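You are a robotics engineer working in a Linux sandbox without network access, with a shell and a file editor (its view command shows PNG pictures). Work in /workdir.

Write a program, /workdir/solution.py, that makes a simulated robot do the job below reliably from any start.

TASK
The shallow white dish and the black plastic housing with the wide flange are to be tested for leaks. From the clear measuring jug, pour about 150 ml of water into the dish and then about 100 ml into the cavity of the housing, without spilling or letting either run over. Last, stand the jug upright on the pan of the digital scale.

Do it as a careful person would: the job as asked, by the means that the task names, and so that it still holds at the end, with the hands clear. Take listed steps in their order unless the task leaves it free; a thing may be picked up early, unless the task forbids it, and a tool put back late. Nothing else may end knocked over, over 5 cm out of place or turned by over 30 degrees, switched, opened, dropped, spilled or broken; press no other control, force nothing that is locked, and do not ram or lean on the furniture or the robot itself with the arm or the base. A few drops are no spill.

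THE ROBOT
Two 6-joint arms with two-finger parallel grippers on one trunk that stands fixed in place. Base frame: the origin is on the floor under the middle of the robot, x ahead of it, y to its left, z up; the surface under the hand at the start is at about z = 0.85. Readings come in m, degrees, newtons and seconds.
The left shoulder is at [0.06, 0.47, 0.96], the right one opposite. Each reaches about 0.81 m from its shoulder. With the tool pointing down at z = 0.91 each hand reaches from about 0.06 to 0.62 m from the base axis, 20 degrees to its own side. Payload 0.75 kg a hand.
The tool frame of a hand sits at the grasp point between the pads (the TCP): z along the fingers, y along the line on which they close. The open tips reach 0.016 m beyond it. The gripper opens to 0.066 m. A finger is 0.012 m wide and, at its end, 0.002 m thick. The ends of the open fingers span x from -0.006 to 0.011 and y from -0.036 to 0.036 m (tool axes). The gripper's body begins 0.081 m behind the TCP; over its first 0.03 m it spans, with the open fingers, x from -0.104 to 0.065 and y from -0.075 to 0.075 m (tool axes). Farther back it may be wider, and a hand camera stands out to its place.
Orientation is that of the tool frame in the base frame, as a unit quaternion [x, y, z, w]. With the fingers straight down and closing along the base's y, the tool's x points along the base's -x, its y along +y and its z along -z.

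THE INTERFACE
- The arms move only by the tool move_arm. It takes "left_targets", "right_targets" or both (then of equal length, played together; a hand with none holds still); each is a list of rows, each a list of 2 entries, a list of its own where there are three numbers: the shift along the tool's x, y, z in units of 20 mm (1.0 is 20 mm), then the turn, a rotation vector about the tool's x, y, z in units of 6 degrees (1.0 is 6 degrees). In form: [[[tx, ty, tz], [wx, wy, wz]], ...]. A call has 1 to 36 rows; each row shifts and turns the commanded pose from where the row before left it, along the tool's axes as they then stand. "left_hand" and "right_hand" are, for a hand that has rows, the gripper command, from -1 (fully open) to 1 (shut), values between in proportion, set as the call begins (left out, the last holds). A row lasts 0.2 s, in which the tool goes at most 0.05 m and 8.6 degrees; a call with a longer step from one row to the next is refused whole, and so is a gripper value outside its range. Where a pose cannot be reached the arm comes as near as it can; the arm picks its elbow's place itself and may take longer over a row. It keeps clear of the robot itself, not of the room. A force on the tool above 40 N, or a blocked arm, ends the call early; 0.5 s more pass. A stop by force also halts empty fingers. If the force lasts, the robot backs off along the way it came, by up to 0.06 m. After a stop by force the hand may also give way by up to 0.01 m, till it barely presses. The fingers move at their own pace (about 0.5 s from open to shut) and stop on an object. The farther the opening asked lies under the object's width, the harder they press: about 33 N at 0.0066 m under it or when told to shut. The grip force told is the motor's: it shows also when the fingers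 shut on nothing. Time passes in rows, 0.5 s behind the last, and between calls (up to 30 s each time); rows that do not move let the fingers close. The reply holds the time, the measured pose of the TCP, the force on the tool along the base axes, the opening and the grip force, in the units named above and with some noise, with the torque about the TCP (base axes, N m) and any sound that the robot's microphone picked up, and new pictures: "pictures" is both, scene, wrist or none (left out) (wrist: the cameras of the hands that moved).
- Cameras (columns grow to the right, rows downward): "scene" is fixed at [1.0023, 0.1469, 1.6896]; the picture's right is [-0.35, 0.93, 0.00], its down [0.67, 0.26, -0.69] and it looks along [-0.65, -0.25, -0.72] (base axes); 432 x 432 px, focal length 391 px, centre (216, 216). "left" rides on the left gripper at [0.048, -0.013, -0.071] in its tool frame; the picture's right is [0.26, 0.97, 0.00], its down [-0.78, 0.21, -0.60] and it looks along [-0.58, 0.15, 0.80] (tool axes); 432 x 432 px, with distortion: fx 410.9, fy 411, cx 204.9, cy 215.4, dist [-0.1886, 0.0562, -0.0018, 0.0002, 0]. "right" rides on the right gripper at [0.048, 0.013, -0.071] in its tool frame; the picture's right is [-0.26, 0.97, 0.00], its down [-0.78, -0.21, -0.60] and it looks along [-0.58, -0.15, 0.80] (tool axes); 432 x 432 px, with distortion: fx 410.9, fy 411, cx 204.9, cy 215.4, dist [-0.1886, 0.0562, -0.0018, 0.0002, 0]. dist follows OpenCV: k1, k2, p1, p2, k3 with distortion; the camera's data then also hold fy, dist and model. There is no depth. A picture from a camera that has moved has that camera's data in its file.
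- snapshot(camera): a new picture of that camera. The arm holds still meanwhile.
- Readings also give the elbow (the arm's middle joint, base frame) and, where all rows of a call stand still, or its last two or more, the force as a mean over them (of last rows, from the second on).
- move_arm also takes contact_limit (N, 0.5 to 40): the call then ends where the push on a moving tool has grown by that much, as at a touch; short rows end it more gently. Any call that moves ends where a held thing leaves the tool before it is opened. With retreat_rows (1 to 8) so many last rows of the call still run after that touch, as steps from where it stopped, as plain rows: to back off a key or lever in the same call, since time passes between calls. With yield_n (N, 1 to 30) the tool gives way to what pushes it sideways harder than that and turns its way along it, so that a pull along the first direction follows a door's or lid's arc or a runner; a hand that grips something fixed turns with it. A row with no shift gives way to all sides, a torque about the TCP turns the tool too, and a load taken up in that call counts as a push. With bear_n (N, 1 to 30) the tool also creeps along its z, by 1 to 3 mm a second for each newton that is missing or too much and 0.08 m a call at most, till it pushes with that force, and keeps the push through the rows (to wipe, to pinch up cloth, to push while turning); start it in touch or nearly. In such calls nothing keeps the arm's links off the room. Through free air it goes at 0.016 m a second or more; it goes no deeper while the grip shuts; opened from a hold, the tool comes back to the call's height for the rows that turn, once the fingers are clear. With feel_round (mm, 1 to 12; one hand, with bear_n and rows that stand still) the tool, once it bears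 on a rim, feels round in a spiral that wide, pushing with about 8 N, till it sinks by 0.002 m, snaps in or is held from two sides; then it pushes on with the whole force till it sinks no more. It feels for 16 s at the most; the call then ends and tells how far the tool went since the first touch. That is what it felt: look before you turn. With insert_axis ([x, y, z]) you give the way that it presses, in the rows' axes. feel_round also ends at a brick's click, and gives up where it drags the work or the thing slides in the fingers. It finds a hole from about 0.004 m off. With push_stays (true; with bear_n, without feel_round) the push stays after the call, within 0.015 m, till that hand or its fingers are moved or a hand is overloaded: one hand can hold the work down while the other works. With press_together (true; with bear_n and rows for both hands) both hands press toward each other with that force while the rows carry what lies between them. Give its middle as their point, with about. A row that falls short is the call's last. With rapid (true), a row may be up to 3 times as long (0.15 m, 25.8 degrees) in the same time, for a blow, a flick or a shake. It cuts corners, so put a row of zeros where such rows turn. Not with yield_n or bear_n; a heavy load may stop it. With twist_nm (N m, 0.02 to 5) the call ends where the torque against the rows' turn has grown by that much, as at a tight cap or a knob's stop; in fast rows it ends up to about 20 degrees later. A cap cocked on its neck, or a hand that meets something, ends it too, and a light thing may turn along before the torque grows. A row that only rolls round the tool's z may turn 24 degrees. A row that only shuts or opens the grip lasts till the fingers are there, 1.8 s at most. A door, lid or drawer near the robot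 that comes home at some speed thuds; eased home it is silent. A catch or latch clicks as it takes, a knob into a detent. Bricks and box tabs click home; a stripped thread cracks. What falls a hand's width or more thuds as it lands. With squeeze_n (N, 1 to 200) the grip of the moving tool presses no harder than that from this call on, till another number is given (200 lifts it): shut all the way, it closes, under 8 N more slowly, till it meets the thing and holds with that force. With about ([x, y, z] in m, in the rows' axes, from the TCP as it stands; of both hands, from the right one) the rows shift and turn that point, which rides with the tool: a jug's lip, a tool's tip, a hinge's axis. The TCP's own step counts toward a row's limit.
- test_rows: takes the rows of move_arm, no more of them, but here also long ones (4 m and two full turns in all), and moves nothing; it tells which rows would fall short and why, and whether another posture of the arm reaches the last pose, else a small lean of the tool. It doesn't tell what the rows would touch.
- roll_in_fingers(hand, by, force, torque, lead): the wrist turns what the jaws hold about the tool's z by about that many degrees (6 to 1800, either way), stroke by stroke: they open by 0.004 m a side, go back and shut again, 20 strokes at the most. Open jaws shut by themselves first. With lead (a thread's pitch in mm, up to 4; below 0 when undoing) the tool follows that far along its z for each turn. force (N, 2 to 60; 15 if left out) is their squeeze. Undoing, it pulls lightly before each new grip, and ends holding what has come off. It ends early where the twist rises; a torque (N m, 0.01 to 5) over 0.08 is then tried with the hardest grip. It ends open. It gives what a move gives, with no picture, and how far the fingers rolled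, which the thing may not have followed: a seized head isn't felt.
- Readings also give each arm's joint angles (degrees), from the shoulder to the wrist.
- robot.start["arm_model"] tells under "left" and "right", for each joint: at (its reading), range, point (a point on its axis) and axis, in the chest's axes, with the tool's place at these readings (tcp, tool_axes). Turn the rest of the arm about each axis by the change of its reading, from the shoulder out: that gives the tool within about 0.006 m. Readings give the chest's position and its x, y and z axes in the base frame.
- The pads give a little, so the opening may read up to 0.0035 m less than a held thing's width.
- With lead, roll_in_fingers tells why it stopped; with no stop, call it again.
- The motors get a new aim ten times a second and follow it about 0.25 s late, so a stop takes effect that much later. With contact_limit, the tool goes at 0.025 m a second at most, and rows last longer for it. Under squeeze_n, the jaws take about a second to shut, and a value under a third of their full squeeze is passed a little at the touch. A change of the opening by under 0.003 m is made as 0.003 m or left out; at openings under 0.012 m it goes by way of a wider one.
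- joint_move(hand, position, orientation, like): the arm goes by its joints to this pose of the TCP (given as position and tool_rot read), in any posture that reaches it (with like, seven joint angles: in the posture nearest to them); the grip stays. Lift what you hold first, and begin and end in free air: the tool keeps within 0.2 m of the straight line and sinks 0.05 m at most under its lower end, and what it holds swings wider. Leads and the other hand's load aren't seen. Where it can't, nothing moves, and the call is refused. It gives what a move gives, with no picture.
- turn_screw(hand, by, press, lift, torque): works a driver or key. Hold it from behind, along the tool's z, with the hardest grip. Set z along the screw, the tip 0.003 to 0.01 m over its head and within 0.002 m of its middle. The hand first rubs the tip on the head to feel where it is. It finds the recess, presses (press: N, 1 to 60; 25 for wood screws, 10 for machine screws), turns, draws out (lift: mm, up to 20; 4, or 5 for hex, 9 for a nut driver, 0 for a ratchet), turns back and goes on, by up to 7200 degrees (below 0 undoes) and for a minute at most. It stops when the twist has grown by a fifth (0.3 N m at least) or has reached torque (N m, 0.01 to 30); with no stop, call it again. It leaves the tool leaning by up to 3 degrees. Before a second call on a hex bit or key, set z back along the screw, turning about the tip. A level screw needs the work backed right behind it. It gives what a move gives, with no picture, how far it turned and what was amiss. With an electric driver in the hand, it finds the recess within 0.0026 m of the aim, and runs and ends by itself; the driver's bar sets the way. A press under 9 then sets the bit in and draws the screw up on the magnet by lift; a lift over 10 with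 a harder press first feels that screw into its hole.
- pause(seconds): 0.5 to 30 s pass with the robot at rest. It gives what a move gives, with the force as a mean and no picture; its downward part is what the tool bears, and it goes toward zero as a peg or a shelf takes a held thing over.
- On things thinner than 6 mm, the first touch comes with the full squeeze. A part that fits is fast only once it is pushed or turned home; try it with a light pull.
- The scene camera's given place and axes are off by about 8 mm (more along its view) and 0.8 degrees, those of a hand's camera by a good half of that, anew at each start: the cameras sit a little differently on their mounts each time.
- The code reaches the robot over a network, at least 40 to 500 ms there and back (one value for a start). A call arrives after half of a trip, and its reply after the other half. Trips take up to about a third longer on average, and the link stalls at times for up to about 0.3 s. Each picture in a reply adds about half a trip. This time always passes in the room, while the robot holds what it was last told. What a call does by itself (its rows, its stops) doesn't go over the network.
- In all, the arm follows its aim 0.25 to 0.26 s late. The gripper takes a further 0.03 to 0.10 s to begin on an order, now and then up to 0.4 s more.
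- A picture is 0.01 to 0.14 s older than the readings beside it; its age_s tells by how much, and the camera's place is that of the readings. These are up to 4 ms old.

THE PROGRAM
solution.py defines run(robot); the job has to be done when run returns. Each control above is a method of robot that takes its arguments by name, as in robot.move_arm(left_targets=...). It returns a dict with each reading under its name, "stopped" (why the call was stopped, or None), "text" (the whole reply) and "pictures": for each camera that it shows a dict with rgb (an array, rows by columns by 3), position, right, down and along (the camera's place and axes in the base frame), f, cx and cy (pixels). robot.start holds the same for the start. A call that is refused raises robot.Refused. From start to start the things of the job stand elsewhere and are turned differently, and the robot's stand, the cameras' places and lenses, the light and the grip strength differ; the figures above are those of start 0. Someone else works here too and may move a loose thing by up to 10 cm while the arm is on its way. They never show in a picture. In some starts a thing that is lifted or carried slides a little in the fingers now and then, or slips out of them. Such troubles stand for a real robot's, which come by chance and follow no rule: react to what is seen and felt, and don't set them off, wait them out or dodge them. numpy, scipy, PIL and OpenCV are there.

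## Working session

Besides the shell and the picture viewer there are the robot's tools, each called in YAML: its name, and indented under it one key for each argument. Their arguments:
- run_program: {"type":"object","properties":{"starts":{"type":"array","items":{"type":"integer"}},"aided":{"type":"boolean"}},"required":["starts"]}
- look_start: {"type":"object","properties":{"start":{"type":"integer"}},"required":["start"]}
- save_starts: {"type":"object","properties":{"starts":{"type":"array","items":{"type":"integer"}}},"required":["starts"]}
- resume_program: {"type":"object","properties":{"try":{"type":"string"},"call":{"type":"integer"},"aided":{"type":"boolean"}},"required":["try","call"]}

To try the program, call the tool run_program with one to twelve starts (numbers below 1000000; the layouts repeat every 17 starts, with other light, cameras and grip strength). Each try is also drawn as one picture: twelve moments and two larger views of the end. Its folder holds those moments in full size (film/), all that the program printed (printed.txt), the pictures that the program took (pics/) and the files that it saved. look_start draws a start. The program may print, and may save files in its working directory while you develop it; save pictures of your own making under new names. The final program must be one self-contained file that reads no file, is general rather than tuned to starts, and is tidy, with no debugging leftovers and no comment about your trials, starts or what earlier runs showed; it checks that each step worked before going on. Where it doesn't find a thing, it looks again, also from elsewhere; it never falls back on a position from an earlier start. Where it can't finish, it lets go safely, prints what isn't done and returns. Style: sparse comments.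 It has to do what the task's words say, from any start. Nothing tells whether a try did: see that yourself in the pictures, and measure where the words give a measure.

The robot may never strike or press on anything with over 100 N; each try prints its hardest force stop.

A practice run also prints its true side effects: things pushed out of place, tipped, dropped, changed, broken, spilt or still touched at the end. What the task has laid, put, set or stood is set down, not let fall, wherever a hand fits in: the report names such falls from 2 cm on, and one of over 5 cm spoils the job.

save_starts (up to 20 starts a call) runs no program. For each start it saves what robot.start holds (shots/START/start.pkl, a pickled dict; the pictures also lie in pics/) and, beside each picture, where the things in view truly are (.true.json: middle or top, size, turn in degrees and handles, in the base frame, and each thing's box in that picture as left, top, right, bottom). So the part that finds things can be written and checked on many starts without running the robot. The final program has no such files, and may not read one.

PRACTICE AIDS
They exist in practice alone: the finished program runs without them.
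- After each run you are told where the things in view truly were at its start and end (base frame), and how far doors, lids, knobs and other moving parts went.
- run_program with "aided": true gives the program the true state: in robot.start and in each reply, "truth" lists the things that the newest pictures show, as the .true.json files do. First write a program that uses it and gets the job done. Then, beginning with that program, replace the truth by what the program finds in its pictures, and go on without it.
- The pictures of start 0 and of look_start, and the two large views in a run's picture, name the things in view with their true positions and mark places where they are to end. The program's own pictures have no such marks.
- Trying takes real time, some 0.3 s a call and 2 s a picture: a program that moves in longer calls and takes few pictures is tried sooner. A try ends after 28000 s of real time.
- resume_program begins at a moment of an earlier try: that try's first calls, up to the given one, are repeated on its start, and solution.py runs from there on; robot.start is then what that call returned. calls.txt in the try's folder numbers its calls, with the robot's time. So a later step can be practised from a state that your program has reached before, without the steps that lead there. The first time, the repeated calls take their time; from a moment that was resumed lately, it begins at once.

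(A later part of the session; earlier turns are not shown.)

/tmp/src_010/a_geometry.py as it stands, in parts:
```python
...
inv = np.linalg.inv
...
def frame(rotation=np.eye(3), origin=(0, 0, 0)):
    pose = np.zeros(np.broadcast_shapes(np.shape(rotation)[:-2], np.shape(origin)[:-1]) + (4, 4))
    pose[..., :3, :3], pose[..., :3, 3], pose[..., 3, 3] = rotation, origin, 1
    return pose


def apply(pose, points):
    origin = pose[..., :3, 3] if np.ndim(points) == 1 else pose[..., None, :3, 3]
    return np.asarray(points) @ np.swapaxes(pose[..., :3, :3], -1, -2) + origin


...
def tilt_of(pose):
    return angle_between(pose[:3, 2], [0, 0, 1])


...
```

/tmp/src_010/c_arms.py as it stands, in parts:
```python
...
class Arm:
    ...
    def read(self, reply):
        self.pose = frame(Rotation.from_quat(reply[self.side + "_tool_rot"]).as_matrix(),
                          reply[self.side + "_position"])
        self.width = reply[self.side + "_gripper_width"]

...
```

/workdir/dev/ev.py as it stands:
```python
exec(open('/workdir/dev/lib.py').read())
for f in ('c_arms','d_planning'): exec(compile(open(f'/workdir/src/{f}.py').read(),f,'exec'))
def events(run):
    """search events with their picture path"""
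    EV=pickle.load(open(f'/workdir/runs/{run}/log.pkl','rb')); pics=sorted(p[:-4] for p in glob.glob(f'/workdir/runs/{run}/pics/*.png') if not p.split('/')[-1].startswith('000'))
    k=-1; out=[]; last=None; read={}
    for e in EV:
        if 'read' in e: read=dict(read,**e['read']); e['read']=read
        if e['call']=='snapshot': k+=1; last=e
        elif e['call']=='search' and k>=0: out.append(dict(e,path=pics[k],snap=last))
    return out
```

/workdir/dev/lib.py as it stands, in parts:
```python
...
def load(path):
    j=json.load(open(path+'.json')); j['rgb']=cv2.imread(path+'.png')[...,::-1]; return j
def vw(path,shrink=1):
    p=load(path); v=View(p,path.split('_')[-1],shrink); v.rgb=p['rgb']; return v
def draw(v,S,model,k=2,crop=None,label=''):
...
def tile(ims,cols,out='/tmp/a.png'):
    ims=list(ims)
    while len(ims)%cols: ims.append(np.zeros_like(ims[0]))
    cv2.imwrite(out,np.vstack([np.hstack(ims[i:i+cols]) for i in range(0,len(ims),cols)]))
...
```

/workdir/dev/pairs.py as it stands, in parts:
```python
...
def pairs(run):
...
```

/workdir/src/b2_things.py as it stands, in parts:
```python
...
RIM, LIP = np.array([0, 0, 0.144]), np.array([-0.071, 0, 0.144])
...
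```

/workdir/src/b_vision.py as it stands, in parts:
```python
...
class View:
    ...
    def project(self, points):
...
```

```bash
cd /workdir; cat dev/log.py dev/pairs.py dev/lib.py dev/joint.py dev/allposts.py; cat /tmp/p2.py; ls runs 2>/dev/null | tail -5; ls
```

```text
# ---- dev logging
import pickle
np.set_printoptions(precision=1, suppress=True, linewidth=220)
DBG=open('dbg.txt','w'); EV=[]; ST=dict(n=0,t=0,truth=None,job=None,pic=None)
def dbg(*a): print('%3d %5.1f'%(ST['n'],ST['t']),*a,file=DBG,flush=True)
def tr(name):
    T=ST['truth']
    if not T: return None
    if isinstance(T,dict): T=T['things']
    T=[x for x in T if x['name']==name]; return T[0] if T else None
def true_jug(J=None,tcp=None,g=None):
    t=tr('measuring jug')
    if t is None: return None
    from scipy.optimize import least_squares
    c=np.array(t['centre']); h=np.array(t['handles'][0])
    def pose(x): return frame(turn(x[:3])@J[:3,:3],J[:3,3]+x[3:])
    def res(x):
        P=pose(x); return np.r_[(apply(P,[0.015,0,0.072])-c)/0.0004,(apply(P,[0.095,0,0.080])-h)/0.0004,(tilt_of(P)-t['tilt'])/0.4,x[:3]/0.1,(apply(P,g)-tcp)/0.012]
    return pose(least_squares(res,np.zeros(6)).x),t['tilt']
class Proxy:
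    def __init__(s,r): s.r=r; s.start=r.start; s.Refused=r.Refused; ST['truth']=r.start.get('truth')
    def __getattr__(s,k):
        def f(**kw):
            r=getattr(s.r,k)(**kw); ST['n']+=1; ST['t']=r.get('time_s',ST['t']); ST['truth']=r.get('truth',ST['truth']); j=ST['job']
            EV.append(dict(n=ST['n'],call=k,t=ST['t'],truth=ST['truth'],hold=j.hold,grip=j.grip,read={x:r[x] for x in r if x.startswith(('left','right'))},aim={h:a.aim.copy() for h,a in j.arms.items()}))
            if r.get('stopped'): dbg('STOPPED',r['stopped'][:100])
            snd=[l for l in r.get('text','').splitlines() if 'sound' in l.lower() or 'heard' in l.lower()]
            if snd: dbg('SOUND',snd)
            return r
        return f
_search=search
def search(view,kind,guess,half,count=3,yaws=None,lean=0):
    F=_search(view,kind,guess,half,count,yaws,lean); f=F[0]
    EV.append(dict(n=ST['n'],call='search',cam=view.camera,kind=kind.name,guess=guess,half=half,count=count,yaws=yaws,lean=lean,pose=f.pose,q=f.quality))
    if not (kind is not JUG and f.quality>0.7): dbg('   search',view.camera,kind.name,'q',[round(float(x.quality),2) for x in F[:2]],'seen %.2f'%f.seen[0],'off',(apply(f.pose,[0,0,kind.top])-apply(guess,[0,0,kind.top]))*1000,'rot',np.degrees(turn_of(guess[:3,:3].T@f.pose[:3,:3])))
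    return F
_fit_water=fit_water
def fit_water(rim,sd):
    f=_fit_water(rim,sd); dbg('   water V %.1f'%volume_at(f.shape[0]),'slope',np.degrees(f.shape[1:3]),'sup',np.round(f.support*100)); return f
def status(j):
    if not j.hold: return ''
    J=j.jug(); T=true_jug(J,j.holder.pose[:3,3],j.grip[:3,3]); s='read tilt %.1f w %.4f'%(angle_between(J[:3,2],UP),j.holder.width)
    if T: s+=' | true tilt %d rot %s liperr %s footerr %s'%(T[1],np.degrees(turn_of(J[:3,:3].T@T[0][:3,:3])),(apply(T[0],LIP)-apply(J,LIP))*1000,(T[0][:3,3]-J[:3,3])*1000)
    return s
def hook(name,fmt):
    f=getattr(Job,name)
    def g(self,*a,**k):
        try: r=f(self,*a,**k)
        except Failure as e: dbg(name,'FAILED',str(e)[:90]); raise
        dbg(name,fmt(self,a,r)); return r
    setattr(Job,name,g)
def err_place(j,kind,pose):
    t=tr({'dish':'weighing dish','housing':'plastic housing','scale':'digital scale','jug':'measuring jug'}[kind.name])
    if t is None: return ''
    return (pose[:2,3]-(np.array(t['centre'])+rot_z(t['yaw'])@{'jug':[-0.015,0,0],'housing':[0.010,-0.002,0]}.get(kind.name,[0,0,0]))[:2])*1000
hook('survey',lambda j,a,r:[(k.name,err_place(j,k,p)) for k,p in j.places.items()])
hook('find',lambda j,a,r:(a[0].name,err_place(j,a[0],j.places[a[0]])))
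hook('sight_jug',lambda j,a,r:(r,err_place(j,JUG,j.places[JUG]),'z %.1f'%(1000*j.places[JUG][2,3])))
hook('scene_drift',lambda j,a,r:None if r is None else r*1000)
hook('pick',lambda j,a,r:'%s %s %s'%(a[0],status(j),' '.join('%s %s'%(k.name,err_place(j,k,p)) for k,p in j.places.items())))
hook('measure',lambda j,a,r:'V=%.1f %s grip %s %s'%(j.volume,status(j),1000*(j.grip[:3,3]-grip_of(j.hold)[:3,3]),np.degrees(turn_of(grip_of(j.hold)[:3,:3]@j.grip[:3,:3].T))))
hook('check_places',lambda j,a,r:'%s %s'%(err_place(j,a[0],j.places[a[0]]),status(j)))
def true_lip(j):
    J=j.jug(); T=true_jug(J,j.holder.pose[:3,3],j.grip[:3,3]); h=err_place(j,HOUSING,j.places[HOUSING])
    return (apply(T[0],LIP)-apply(J,LIP))*1000+np.r_[h,0] if T and len(h) else ''
hook('lip_error',lambda j,a,r:'%s true %s'%(1000*r,true_lip(j)))
_fit_moved=fit_moved
def fit_moved(views,guesses,half):
    r=_fit_moved(views,guesses,half); j=ST['job']; ST['fm']='q %.2f front %.2f cam moved %.1f %.2f'%(r[1],-views[0].pose[:3,2]@guesses[0][:3,2],1000*distance(views[0].pose,views[1].pose)[0],distance(views[0].pose,views[1].pose)[1])
    EV.append(dict(n=ST['n'],call='pair',guesses=guesses,half=half,poses=r[0],q=r[1],known=j.places[HOUSING],jug=j.jug(),true=true_lip(j)))
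    return r
hook('sight_lip',lambda j,a,r:'%s %s true %s'%(ST.pop('fm',''),None if r is None else 1000*r[0],true_lip(j)))
hook('pour',lambda j,a,r:'course %d onset %.1f tilt %.1f'%(a[1],a[2],a[3]))
hook('lower',lambda j,a,r:'foot %.1f %s'%(1000*(j.jug()[2,3]-a[0][2,3]),status(j)))
hook('release',lambda j,a,r:err_place(j,JUG,j.places[JUG]))
hook('on_pan',lambda j,a,r:r)
_follow=Arm.follow
def follow(self,poses,**k):
    poses=list(poses); z0=self.pose[2,3]; dz=poses[-1][2,3]-self.aim[2,3]; _follow(self,poses,**k); j=ST['job']
    if j.hold and j.hold[0]==self.side:
        if len(poses)==12 and np.allclose(poses[-1],poses[0]):
            T=true_jug(j.jug(),self.pose[:3,3],j.grip[:3,3]); v=''
            if T:
                K=min((DISH,HOUSING),key=lambda K:norm(j.places[K][:2,3]-apply(T[0],LIP)[:2])); d=np.r_[-err_place(j,K,T[0]@frame(origin=LIP)),0] if len(err_place(j,K,T[0])) else np.zeros(3)
                v='mouth ahead/left %s lipz %.0f'%((d@rot_z(heading(T[0][:3,2])))[:2],1000*(apply(T[0],LIP)[2]-TABLE))
            dbg('  TOP',status(j),v,'q',joints(self.side,self.pose))
        elif -0.0095<dz<-0.0065 and len(poses)<5: dbg('   down %.1f of %.1f foot %.1f'%(1000*(z0-self.pose[2,3]),-1000*dz,1000*j.jug()[2,3]),(tr('measuring jug') or {}).get('foot_top_z',''))
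Arm.follow=follow
_init=Job.__init__
def init(self,robot): _init(self,robot); ST['job']=self
Job.__init__=init
_run=run
def run(robot):
    try: _run(Proxy(robot))
    finally: pickle.dump(EV,open('log.pkl','wb'))
exec(open('/workdir/dev/ev.py').read())
def pairs(run):
    EV=pickle.load(open(f'/workdir/runs/{run}/log.pkl','rb')); pics=sorted(p[:-4] for p in glob.glob(f'/workdir/runs/{run}/pics/*.png') if not p.split('/')[-1].startswith('000'))
    k=-1; out=[]; read={}; J=[]
    for e in EV:
        if 'read' in e: read=dict(read,**e['read'])
        if e['call']=='snapshot':
            k+=1
            if e['hold']: h=e['hold'][0]; J.append(frame(Rotation.from_quat(read[h+'_tool_rot']).as_matrix(),read[h+'_position'])@inv(e['grip']))
        elif e['call']=='search' and e['kind']=='housing': H=e
        elif e['call']=='pair' and len(e['true']): out.append(dict(e,run=run,paths=pics[k-1:k+1],jugs=np.array(J[-2:]),housing=H['pose'],hq=H['q'],true=e['true']/1000))
    return out
def skew_of(d,view):
    mouth=apply(d['known'],FLANGE[:3,3]); eye,seen=view.pose[:3,3],apply(d['housing'],FLANGE[:3,3]); ray=unit(mouth-eye)
    return frame(turn(np.cross(ray,unit(seen-eye))),seen)@frame(origin=-mouth),ray
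def show(view,pose,model,label='',gain=250):
    im=cv2.cvtColor(np.clip(128+gain*view.gray,0,255).astype(np.uint8),cv2.COLOR_GRAY2BGR)
    if pose is not None:
      for C in model(apply(inv(pose),view.pose[:3,3])):
        for p in view.project(apply(inv(view.pose)@pose,C.points))[::2]:
            if np.abs(p).max()<2000: cv2.circle(im,tuple(int(round(c*16)) for c in p),10,(0,0,255),-1,cv2.LINE_AA,4)
    cv2.putText(im,label,(4,16),0,0.5,(0,255,255),1,cv2.LINE_AA); return im
import sys,glob,json,time,pickle
sys.path.insert(0,'/workdir/dev')
for f in ('a_geometry','b_vision','b2_things'): exec(compile(open(f'/workdir/src/{f}.py').read(),f,'exec'))
np.set_printoptions(precision=4,suppress=True,linewidth=200)
def load(path):
    j=json.load(open(path+'.json')); j['rgb']=cv2.imread(path+'.png')[...,::-1]; return j
def vw(path,shrink=1):
    p=load(path); v=View(p,path.split('_')[-1],shrink); v.rgb=p['rgb']; return v
def draw(v,S,model,k=2,crop=None,label=''):
    if S is not None: v=S.view
    im=v.picture['rgb'][...,::-1].astype(np.float32); lo,hi=np.percentile(im,[1,92]); im=np.clip((im-lo)/(hi-lo)*220+15,0,255).astype(np.uint8)
    im=cv2.resize(im,None,fx=k,fy=k,interpolation=cv2.INTER_CUBIC); kk=k*432/v.gray.shape[0]
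    if S is not None:
        U=[]
        for C in model(apply(inv(S.pose),v.pose[:3,3]),*S.shape):
            uv,_,tr,vis,off=match(v,C,inv(v.pose)@S.pose,2.5); P=v.project(apply(inv(v.pose)@S.pose,C.points)); U.append(P)
            for p,t,o in zip(P,tr,off):
                if np.abs(p).max()<2000: cv2.circle(im,tuple(int(round(((c+.5)*kk-.5)*16)) for c in p),14,(0,255,0) if t>0.3 and abs(o)<1.1 else (0,0,255),-1,cv2.LINE_AA,4)
        if crop:
            U=np.vstack(U); c=((U.min(0)+U.max(0))/2*kk).astype(int).clip(crop//2,im.shape[0]-crop//2); im=im[c[1]-crop//2:c[1]+crop//2,c[0]-crop//2:c[0]+crop//2].copy()
    elif crop: im=cv2.resize(im,(crop,crop))
    cv2.putText(im,label,(4,16),0,0.55,(0,255,255),1,cv2.LINE_AA); return im
def tile(ims,cols,out='/tmp/a.png'):
    ims=list(ims)
    while len(ims)%cols: ims.append(np.zeros_like(ims[0]))
    cv2.imwrite(out,np.vstack([np.hstack(ims[i:i+cols]) for i in range(0,len(ims),cols)]))
NAMES={'jug':'measuring jug','dish':'weighing dish','housing':'plastic housing','scale':'digital scale'}
def truth_of(things,name):
    t=[x for x in things if x['name']==NAMES[name]]
    if not t: return None
    t=t[0]; R=rot_z(t['yaw']); c=np.array(t['centre'],float); c[2]=t['foot_top_z'][0]
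    return frame(R@rot_z(42*(name=='housing')),c+R@{'jug':[-0.015,0,0],'housing':[0.010,-0.002,0]}.get(name,[0,0,0]))
def start_truth(n): return list({x['name']:x for c in ('left','right','scene') for x in json.load(open(f'/workdir/shots/{n}/pics/000_{c}.true.json'))['things']}.values())
exec(open('/workdir/dev/ev.py').read())
from scipy.optimize import least_squares
def things(T): return T['things'] if isinstance(T,dict) else T
def tj(T,J,tcp,g):
    t=[x for x in things(T) if x['name']=='measuring jug']
    if not t: return None
    t=t[0]; c=np.array(t['centre']); h=np.array(t['handles'][0])
    def pose(x): return frame(turn(x[:3])@J[:3,:3],J[:3,3]+x[3:])
    def res(x):
        P=pose(x); return np.r_[(apply(P,[0.015,0,0.072])-c)/0.0004,(apply(P,[0.095,0,0.080])-h)/0.0004,(tilt_of(P)-t['tilt'])/0.4,x[:3]/0.04,(apply(P,g)-tcp)/0.012]
    return pose(least_squares(res,np.zeros(6)).x)
def joint_set(runs):
    out=[]
    for run in runs:
        ev=events(run); H=None
        for a,b in zip(ev,ev[1:]):
            s=a['snap']
            if s['truth'] and truth_of(things(s['truth']),'housing') is not None: H=truth_of(things(s['truth']),'housing')
            if a['kind']=='housing' and a['cam']!='scene' and b['kind']=='jug' and b['n']==a['n'] and s['hold']:
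                h=s['hold'][0]; tool=frame(Rotation.from_quat(s['read'][h+'_tool_rot']).as_matrix(),s['read'][h+'_position']); J=tool@inv(s['grip'])
                T=tj(s['truth'],J,tool[:3,3],s['grip'][:3,3]) if s['truth'] else None
                if T is None: continue
                known=frame(origin=a['guess'][:3,3])
                out.append(dict(run=run,n=a['n'],path=a['path'],known=known,jug=J,housing=a['pose'],hq=a['q'],old=b['pose'],oq=b['q'],true=apply(T,LIP)-apply(J,LIP)+np.r_[(known[:3,3]-H[:3,3])[:2],0],T=T,tool=tool))
    return out
def skew_of(d,view):
    mouth=apply(d['known'],FLANGE[:3,3]); eye,seen=view.pose[:3,3],apply(d['housing'],FLANGE[:3,3]); ray=unit(mouth-eye)
    return frame(turn(np.cross(ray,unit(seen-eye))),seen)@frame(origin=-mouth),ray
if __name__=='__main__':
    np.set_printoptions(precision=0)
    D=joint_set(['008_start12','008_start5','009_start12','009_start5','010_start1','010_start14']); pickle.dump(D,open('/tmp/joint.pkl','wb'))
    for d in D:
        v=vw(d['path']); sk,ray=skew_of(d,v); e=apply(inv(sk)@d['old'],LIP)-apply(d['jug'],LIP)
        print(d['run'],d['n'],'hq %.2f q %.2f'%(d['hq'],d['oq']),'front %.2f'%(-ray@d['jug'][:3,2]),'true',1000*d['true'],'miss',1000*(e-d['true']),'along %.0f'%(1000*(e-d['true'])@ray))


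# ---- dev: all posts at the first aiming
_lip_error=Job.lip_error; _sight_lip=Job.sight_lip; _vantages=Job.vantages
def vantages(self,*a,**k):
    r=_vantages(self,*a,**k); ST['tools']=r; return r
def sight_lip(self,tool,lift,e,h):
    ST['used'].append(tool); ST['lift']=-lift; return _sight_lip(self,tool,lift,e,h)
def lip_error(self,hover):
    first=not self.aiming; ST['used']=[]; r=_lip_error(self,hover)
    if first:
        for tool in ST['tools'][len(ST['used']):]: self.sight_lip(tool,ST['lift'],np.zeros(3),0.05)
    return r
Job.lip_error=lip_error; Job.sight_lip=sight_lip; Job.vantages=vantages
exec(open('/workdir/dev/pairs.py').read())
np.set_printoptions(precision=0)
UP=np.array([0,0,1.])
Z0,PW=float(sys.argv[1]),float(sys.argv[2])
FINE=circle(1,0,180); SP=0.0116*np.exp(-(np.arccos(-FINE[:,0])/0.3)**2)
SHELL=np.vstack([FINE*(0.0505+0.0639*z+SP*np.clip((z-Z0)/(0.144-Z0),0,1)**PW)[:,None]+[0,0,z] for z in np.linspace(0.144,0.03,58)])
def underside(eye,down):
    ahead=unit(LIP-eye); low=unit(down-ahead*(down@ahead))
    rays=(SHELL-eye); rays=rays*norm(LIP-eye)/(rays@ahead)[:,None]
    u,v=rays@np.cross(low,ahead),rays@low
    columns=np.rint(u/0.002).astype(int)
    order=np.lexsort((-v,columns)); pick=order[np.unique(columns[order],return_index=True)[1]]
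    flat=gaussian_filter1d(rays[pick],0.8,axis=0,mode='nearest')+eye
    slope=np.abs(np.gradient(v[pick])/0.002)
    shown=(norm(flat-LIP,axis=1)<0.075)&(slope<4); shown[[0,1,-2,-1]]=False
    return Contour(flat,BRIGHT,0.05,shown)
def moved_only(low,high,point):
    a,b=(v.project(apply(inv(v.pose),point)) for v in (low,high))
    view=View(low.picture,low.camera); M=np.float32(np.c_[np.eye(2),a-b])
    view.gray=low.gray-cv2.warpAffine(high.gray,M,high.gray.shape[::-1],flags=cv2.INTER_CUBIC,borderMode=cv2.BORDER_REPLICATE)
    return view
def find_lip(view,guess,half):
    eye=view.pose[:3,3]; best=[]
    shifts=grid(around(half,0.0015),around(half,0.0015),[0]); shifts=shifts[norm(shifts,axis=1)<half]@view.pose[:3,:3].T
    pivot=frame(origin=LIP)
    for a,b,c in grid(*[(-5,0,5)]*3):
        pose=guess@pivot@frame(turn(np.radians([a,b,c])))@inv(pivot)
        C=underside(apply(inv(pose),eye),-pose[2,:3])
        sc=scan(view,[C],shifted(pose,shifts),1)-0.0003*(a*a+b*b+c*c); best.append((sc,pose,C))
    S=np.array([b[0] for b in best]); i,k=np.unravel_index(S.argmax(),S.shape)
    rival=S.max(0)[norm(shifts-shifts[k],axis=1)>0.01].max()
    return shifted(best[i][1],shifts[k]),best[i][2],S[i,k],rival
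ims=[];out=[]
for run in ('011_start2','011_start5','011_start7','011_start4'):
  for d in pairs(run):
    lo=int(d['jugs'][1][2,3]<d['jugs'][0][2,3]); V=[vw(p) for p in d['paths']]; sk,ray=skew_of(d,V[lo]); J=d['jugs'][lo]
    view=moved_only(V[lo],V[1-lo],apply(sk@J,LIP)); t=time.time()
    pose,C,s,rival=find_lip(view,sk@J,0.05)
    e=apply(inv(sk)@pose,LIP)-apply(J,LIP); r=unit(apply(J,LIP)-apply(inv(sk),view.pose[:3,3])); m=e-d['true']; side=unit(np.cross(r,UP)); 
    print(run,d['n'],'front %.2f s %.2f rival %.2f'%(-r@J[:3,2],s,rival),'right %.0f up %.0f'%(1000*m@side,1000*m@np.cross(side,r)),'az %.0f el %.0f'%(heading(r),-np.degrees(np.arcsin(r[2]))),'%.1fs'%(time.time()-t))
    im=show(view,pose,lambda eye:[C]); c=view.project(apply(inv(view.pose)@pose,LIP)).astype(int).clip(100,331)
    im=cv2.resize(im[c[1]-100:c[1]+50,c[0]-100:c[0]+100],None,fx=1.5,fy=1.5); cv2.putText(im,'%s n%d s%.2f'%(run[9:],d['n'],s),(4,16),0,0.5,(0,255,255),1); ims.append(im)
    out.append(dict(d,lo=lo,pose=pose,s=s,rival=rival))
tile(ims,6); pickle.dump(out,open('/tmp/lips.pkl','wb'))
010_start14
011_start2
011_start4
011_start5
011_start7
dev
pics
runs
shots
solution.py
src
start0
```

```bash
cd /workdir; cat > /tmp/v1.py <<'E'
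exec(open('/workdir/dev/pairs.py').read())
D=pickle.load(open('/tmp/lips.pkl','rb')); print(len(D))
ims=[]
for i in (0,2,4,7,9,12,15,17,19,21,23,25):
    d=D[i]; v=vw(d['paths'][d['lo']]); ims.append(draw(v,None,None,1,None,'%d %s n%d'%(i,d['run'][9:],d['n'])))
tile(ims,4)
E
python3 /tmp/v1.py
```

```text
27
```

View /tmp/a.png

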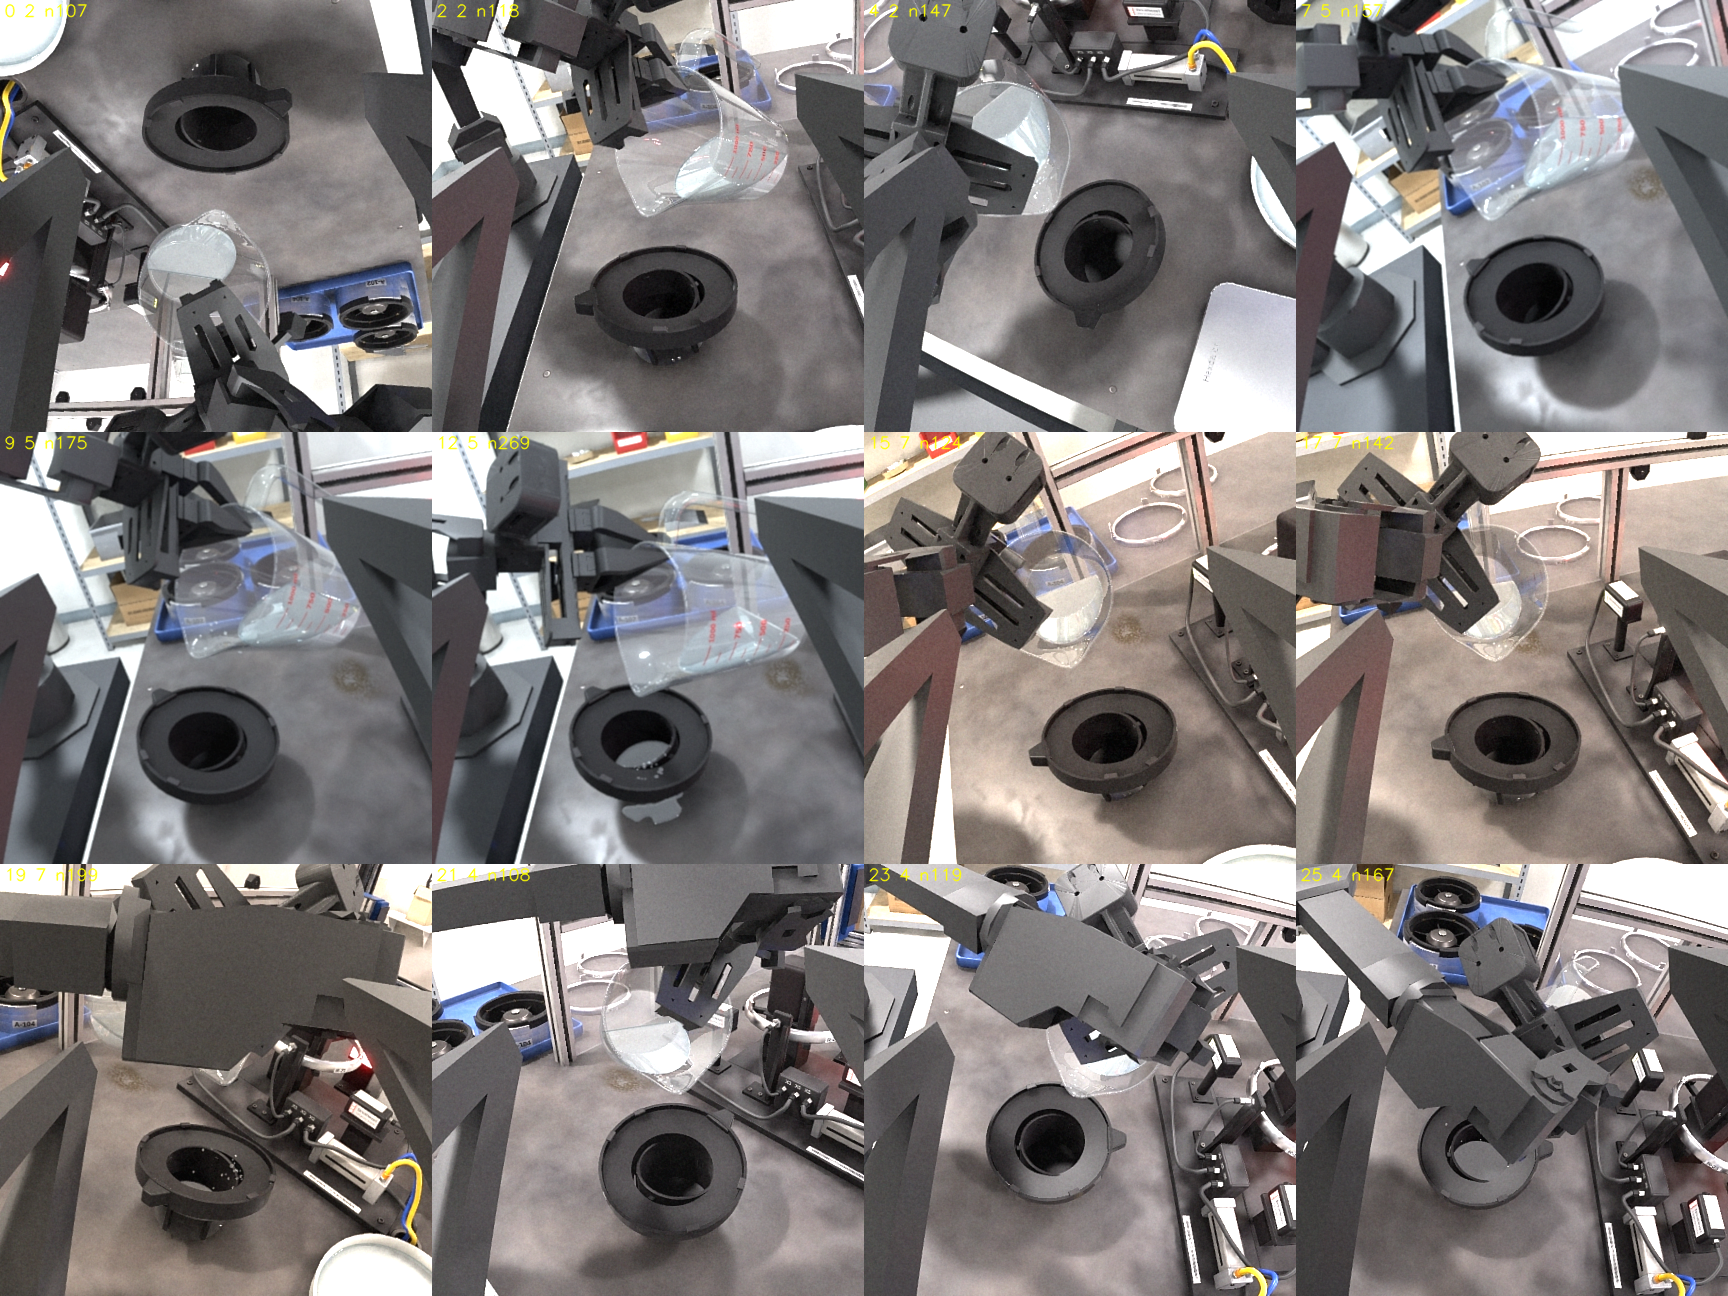

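```bash
cd /workdir; cat dev/ev.py; cat > /tmp/v2.py <<'E'
exec(open('/workdir/dev/pairs.py').read())
ims=[]
for run in ('011_start2','011_start5','011_start7','011_start4','010_start14','010_start1'):
    try: EV=pickle.load(open(f'/workdir/runs/{run}/log.pkl','rb'))
    except Exception as e: print(e); continue
    pics=sorted(p[:-4] for p in glob.glob(f'/workdir/runs/{run}/pics/*.png') if not p.split('/')[-1].startswith('000'))
    k=-1; got=0; read={}
    for e in EV:
        if 'read' in e: read=dict(read,**e['read'])
        if e['call']=='snapshot':
            k+=1
            if pics[k].endswith('scene') and e['hold']:
                h=e['hold'][0]; J=frame(Rotation.from_quat(read[h+'_tool_rot']).as_matrix(),read[h+'_position'])@inv(e['grip'])
                if tilt_of(J)>40 and apply(J,LIP)[2]>1.0 and got<2:
                    v=vw(pics[k]); c=v.project(apply(inv(v.pose)@J,LIP)).astype(int).clip(70,361)
                    im=draw(v,None,None,3)[3*(c[1]-70):3*(c[1]+70),3*(c[0]-70):3*(c[0]+70)].copy(); cv2.putText(im,run+' %.0f'%tilt_of(J),(4,16),0,0.5,(0,255,255),1); ims.append(im); got+=1
tile(ims,4)
E
python3 /tmp/v2.py; ls runs/ ; ls -d 01*; python3 - <<'E'
import pickle
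EV=pickle.load(open('/workdir/runs/011_start2/log.pkl','rb'))
for e in EV:
    if e.get('truth') and e['n']>108:
        T=e['truth']; T=T['things'] if isinstance(T,dict) else T
        print([t for t in T if 'jug' in t['name'] or 'hous' in t['name']]); break
E
```

```text
exec(open('/workdir/dev/lib.py').read())
for f in ('c_arms','d_planning'): exec(compile(open(f'/workdir/src/{f}.py').read(),f,'exec'))
def events(run):
    """search events with their picture path"""
    EV=pickle.load(open(f'/workdir/runs/{run}/log.pkl','rb')); pics=sorted(p[:-4] for p in glob.glob(f'/workdir/runs/{run}/pics/*.png') if not p.split('/')[-1].startswith('000'))
    k=-1; out=[]; last=None; read={}
    for e in EV:
        if 'read' in e: read=dict(read,**e['read']); e['read']=read
        if e['call']=='snapshot': k+=1; last=e
        elif e['call']=='search' and k>=0: out.append(dict(e,path=pics[k],snap=last))
    return out
002_start0
003_start9
004_start5
005_start5
006_start5
007_start13
007_start5
007_start9
008_start12
008_start5
009_start12
009_start5
010_start1
010_start14
011_start2
011_start4
011_start5
011_start7
[{'name': 'measuring jug', 'centre': [0.48, 0.196, 1.035], 'size': [0.173, 0.12, 0.145], 'yaw': 50.0, 'tilt': 53, 'foot_top_z': [0.921, 1.149], 'handles': [[0.507, 0.229, 1.103]]}, {'name': 'plastic housing', 'centre': [0.4, 0.102, 0.9], 'size': [0.161, 0.144, 0.1], 'yaw': 15.0, 'tilt': 0, 'foot_top_z': [0.85, 0.95]}]ls: cannot access '01*': No such file or directory
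```

View /tmp/a.png

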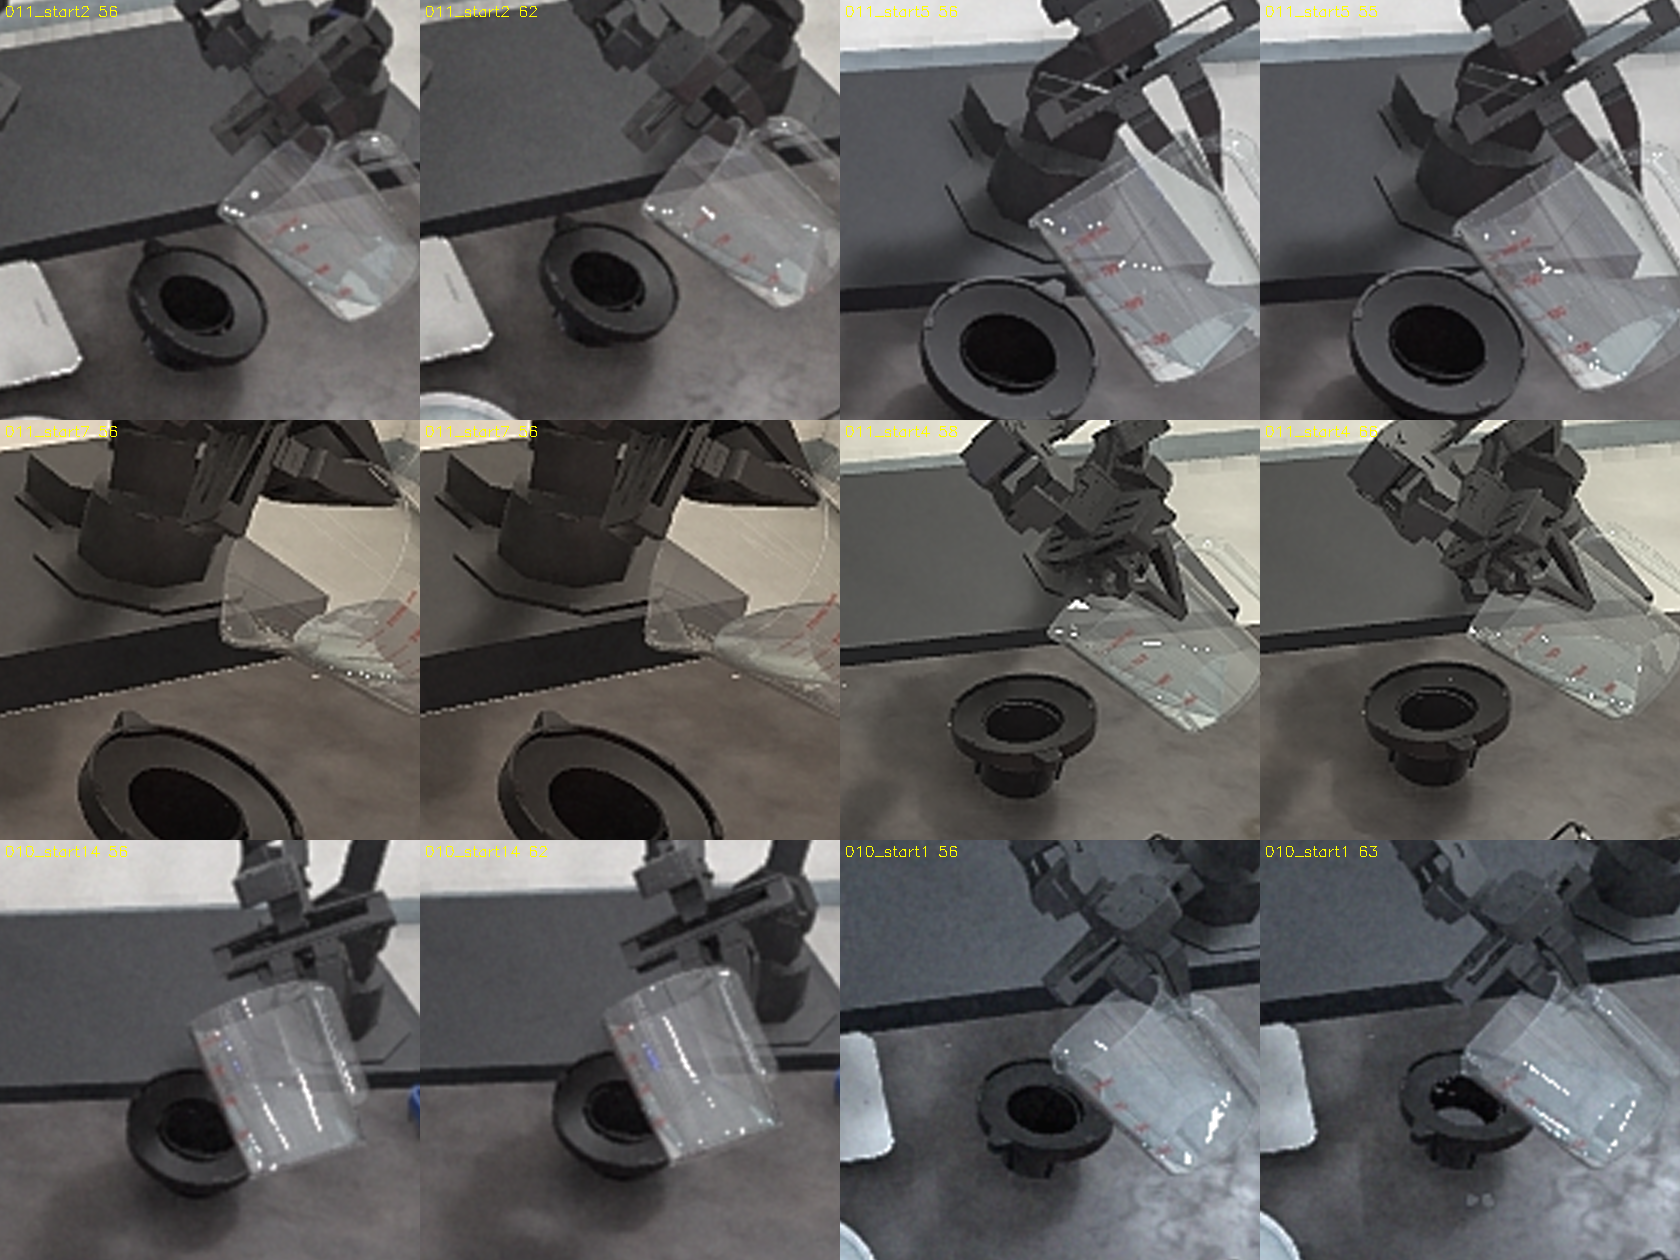

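```bash
cd /workdir; for r in runs/008* runs/009* runs/01*; do echo $r; grep -E "TOP" $r/dbg.txt | sed -E 's/.*read tilt ([0-9.]+).*true tilt ([0-9]+) rot (\[[^]]*\]) liperr (\[[^]]*\]).*mouth ahead.left (\[[^]]*\]) lipz ([0-9]+).*/\1 \2 \3 \4 \5 \6/' | tr -s ' ' | cut -c1-120; done
```

```text
runs/008_start12
runs/008_start5
runs/009_start12
 20 48.3 TOP read tilt 64.7 w 0.0025 | true tilt 63 yawerr -20 liperr [24. 21.6 0.1] footerr [-28.8 -7.5 -4.5] mouth ahe
 32 78.7 TOP read tilt 68.1 w 0.0028 | true tilt 62 yawerr -17 liperr [23. 16.6 0. ] footerr [-27.3 -12.2 -17. ] mouth a
 44 112.0 TOP read tilt 71.5 w 0.0025 | true tilt 64 yawerr -20 liperr [28.5 9.1 -5.1] footerr [-23.2 -20.9 -26. ] mouth
 61 153.8 TOP read tilt 72.9 w 0.0025 | true tilt 65 yawerr -19 liperr [31.4 10.1 -4.3] footerr [-26. -22.5 -26.3] mouth
 74 189.0 TOP read tilt 74.9 w 0.0025 | true tilt 65 yawerr -19 liperr [34.7 2.4 -8.1] footerr [-21.8 -30.8 -35.5] mouth
 84 220.5 TOP read tilt 76.5 w 0.0025 | true tilt 67 yawerr -22 liperr [32.2 1.5 -8.2] footerr [-20.8 -31.1 -34.5] mouth
 96 245.6 STOPPED stopped in row 3 (right hand): the force on the tool passed its limit at 44 N (the readings are from a
106 262.5 STOPPED stopped in row 3 (right hand): the force on the tool passed its limit at 42 N (the readings are from a
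117 280.1 STOPPED stopped in row 3 (right hand): the force on the tool passed its limit at 43 N (the readings are from a
128 297.9 STOPPED stopped in row 3 (right hand): the force on the tool passed its limit at 43 N (the readings are from a
166 398.1 TOP read tilt 72.3 w 0.0037 | true tilt 70 yawerr -1 liperr [-12.5 -8.8 4.2] footerr [ -9.2 -11.6 -2.2] mouth 
180 441.8 TOP read tilt 76.0 w 0.0028 | true tilt 71 yawerr 18 liperr [ 21.9 -34.1 7.4] footerr [-32.8 9.6 -6.4] mouth a
193 485.1 TOP read tilt 79.6 w 0.0028 | true tilt 74 yawerr 26 liperr [ 18. -35.8 7.1] footerr [-31.9 8. -8.3] mouth ahe
208 540.1 TOP read tilt 81.3 w 0.0028 | true tilt 76 yawerr 28 liperr [ 21. -36.1 6. ] footerr [-35.2 10.3 -8.4] mouth a
runs/009_start5
 28 68.4 TOP read tilt 63.5 w 0.0027 | true tilt 64 yawerr -25 liperr [-30.2 -4.5 -1.2] footerr [19.6 14.1 0.2] mouth ah
 41 101.7 TOP read tilt 66.0 w 0.0027 | true tilt 60 yawerr -24 liperr [-32.5 -7.8 3.1] footerr [ 15.3 10.5 -13.7] mouth
 53 131.6 TOP read tilt 68.0 w 0.0027 | true tilt 59 yawerr -24 liperr [-33.2 -9.2 4.6] footerr [ 14.1 9. -20.7] mouth a
 65 161.7 TOP read tilt 70.1 w 0.0027 | true tilt 61 yawerr -24 liperr [-37.2 -7.3 2.8] footerr [ 13.7 13. -22.5] mouth 
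 77 192.7 TOP read tilt 71.6 w 0.0027 | true tilt 59 yawerr -21 liperr [-39.7 -10.1 3.6] footerr [ 11. 10.2 -31.8] mouth
142 336.1 TOP read tilt 63.8 w 0.0027 | true tilt 54 yawerr -20 liperr [-38.2 -7.7 -1.6] footerr [ 5.6 15.9 -29. ] mouth
164 376.1 STOPPED stopped in row 3 (right hand): the force on the tool passed its limit at 40 N (the readings are from a
runs/010_start1
61.0 59 [ 0. 1.9 -3.6] [-7.3 -1.8 2.3] [-290.2 -6.4] 106
67.2 66 [ 2.6 1.6 -4.3] [-0.6 -3.5 5.9] [-295.5 6.2] 88
67.3 66 [ 5.2 1.9 -3. ] [4.2 0.5 5.1] [-292.8 10.8] 86
67.3 66 [-4.2 1.6 1.4] [ 5.9 -17.3 29.4] [-0.2 -7.3] 172
72.8 72 [-6.1 1.3 1. ] [ 3.5 -20.5 23.4] [ 3.2 -3.3] 161
74.1 73 [-8.6 1.9 1.1] [ -1.2 -20.9 23.9] [ -0.1 -11. ] 153
74.6 74 [-6. 0.9 1.1] [ 1.8 -20.7 21.9] [-15.8 -48. ] 143
runs/010_start14
60.8 61 [-2.8 0.4 -1.1] [ 0.1 -10.5 9.1] [23.3 18.4] 113
65.5 65 [-1.7 0.6 -0.7] [ 3.4 -9.7 8.4] [23.8 15.8] 111
65.4 65 [-3. 0.6 1. ] [ 4.3 -8.8 7.6] [22.8 17.8] 118
66.2 66 [-3.4 0.5 -0.2] [ 1.7 -10. 8.5] [22.6 20. ] 120
67.3 63 [1. 4.6 1. ] [-10.4 2.6 14. ] [13.5 -8.4] 142
74.3 69 [-0.9 5.6 0.4] [-18.6 2.1 14.2] [15. -9.5] 133
78.0 73 [-0.3 5.2 0.1] [-18.4 2.8 11.9] [16.8 -7. ] 135
78.2 74 [1.4 4.7 0.1] [-14.8 0.9 10.2] [16. -6.8] 128
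78.8 74 [0.7 4.8 0.1] [-17.6 2.3 10.7] [ 14.9 -11.2] 135
runs/011_start2
60.5 58 [1.8 2.3 2.5] [-6.5 1.8 8.3] [ 15.1 -10. ] 96
66.4 65 [-2.6 2. 2.3] [-4. 9.9 6.6] [15.2 1.1] 102
66.8 66 [-0.4 1.1 2.3] [-3.8 6.9 4.6] [16.4 -3.5] 95
68.1 64 [-1. 4.6 -0.2] [-9.5 6.9 -3. ] [21.1 10. ] 138
74.5 71 [ 3. 3.6 -0.2] [-5.7 5.6 -4.3] [22.4 4.9] 110
77.4 74 [ 5.8 4.1 -0.4] [-3.5 3.8 -3.8] [29.1 0.5] 107
runs/011_start4
62.5 63 [-4.7 0. 2.4] [-4.5 3.9 -0.1] [27.9 11.3] 109
66.9 67 [-2.5 0.3 2.7] [-0.8 4.3 -0.9] [25.4 5.1] 105
67.5 68 [-3.1 -0.1 2.6] [-1.2 4.4 -1.9] [25.4 5.2] 88
71.1 69 [-1.8 2.4 -1.6] [ -3.8 -11.7 1.4] [17.9 -4. ] 141
77.7 76 [ 1.7 2. -2.8] [ -0.9 -12.9 -1. ] [ 14.7 -12.2] 115
79.4 77 [-0.6 2.7 -1.7] [ -4.1 -14.8 0.3] [ 8.3 -1.3] 132
runs/011_start5
61.1 52 [ 0.9 9. -2.8] [-1.3 -7.2 12.1] [24.9 18.7] 132
62.4 59 [ 0.3 3.4 -1.5] [0.4 0.1 4.3] [30.3 14.4] 117
65.8 65 [-2. 1.1 1.1] [-5.2 2.5 -1.8] [38.4 17.7] 110
66.0 67 [ 1. -0.6 -0.2] [-0.4 6.8 -1.1] [39. 11.2] 89
69.5 66 [-4.1 3.7 2. ] [ -2.4 -13.3 21.6] [3.2 8.8] 136
73.9 71 [-7.7 3.5 1.4] [-10.2 -17.1 18.7] [3.6 2.5] 119
74.8 71 [-2.2 3.6 1.9] [ -4.7 -23.7 20.4] [ 1.7 -21.6] 119
76.0 75 [-6.3 1.2 2.3] [ -9. -24.5 21. ] [ 4.8 -12.8] 119
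runs/011_start7
62.2 61 [-0.2 1.3 -0.5] [-3.3 0.3 -2.1] [39.1 -6.8] 109
66.2 65 [ 1.8 1.5 -0.5] [-5.4 1.9 -2.6] [37.2 -6.9] 92
67.0 66 [2.9 1.6 0.6] [-8.1 -2.3 -4.5] [ 34.5 -13.8] 99
68.8 67 [-2.6 1.5 -7.3] [-8.3 11.6 -5.7] [10.3 -3.4] 146
75.6 74 [-0.6 1.5 -4.4] [-7.1 0. -3. ] [10.4 -1.9] 157
```

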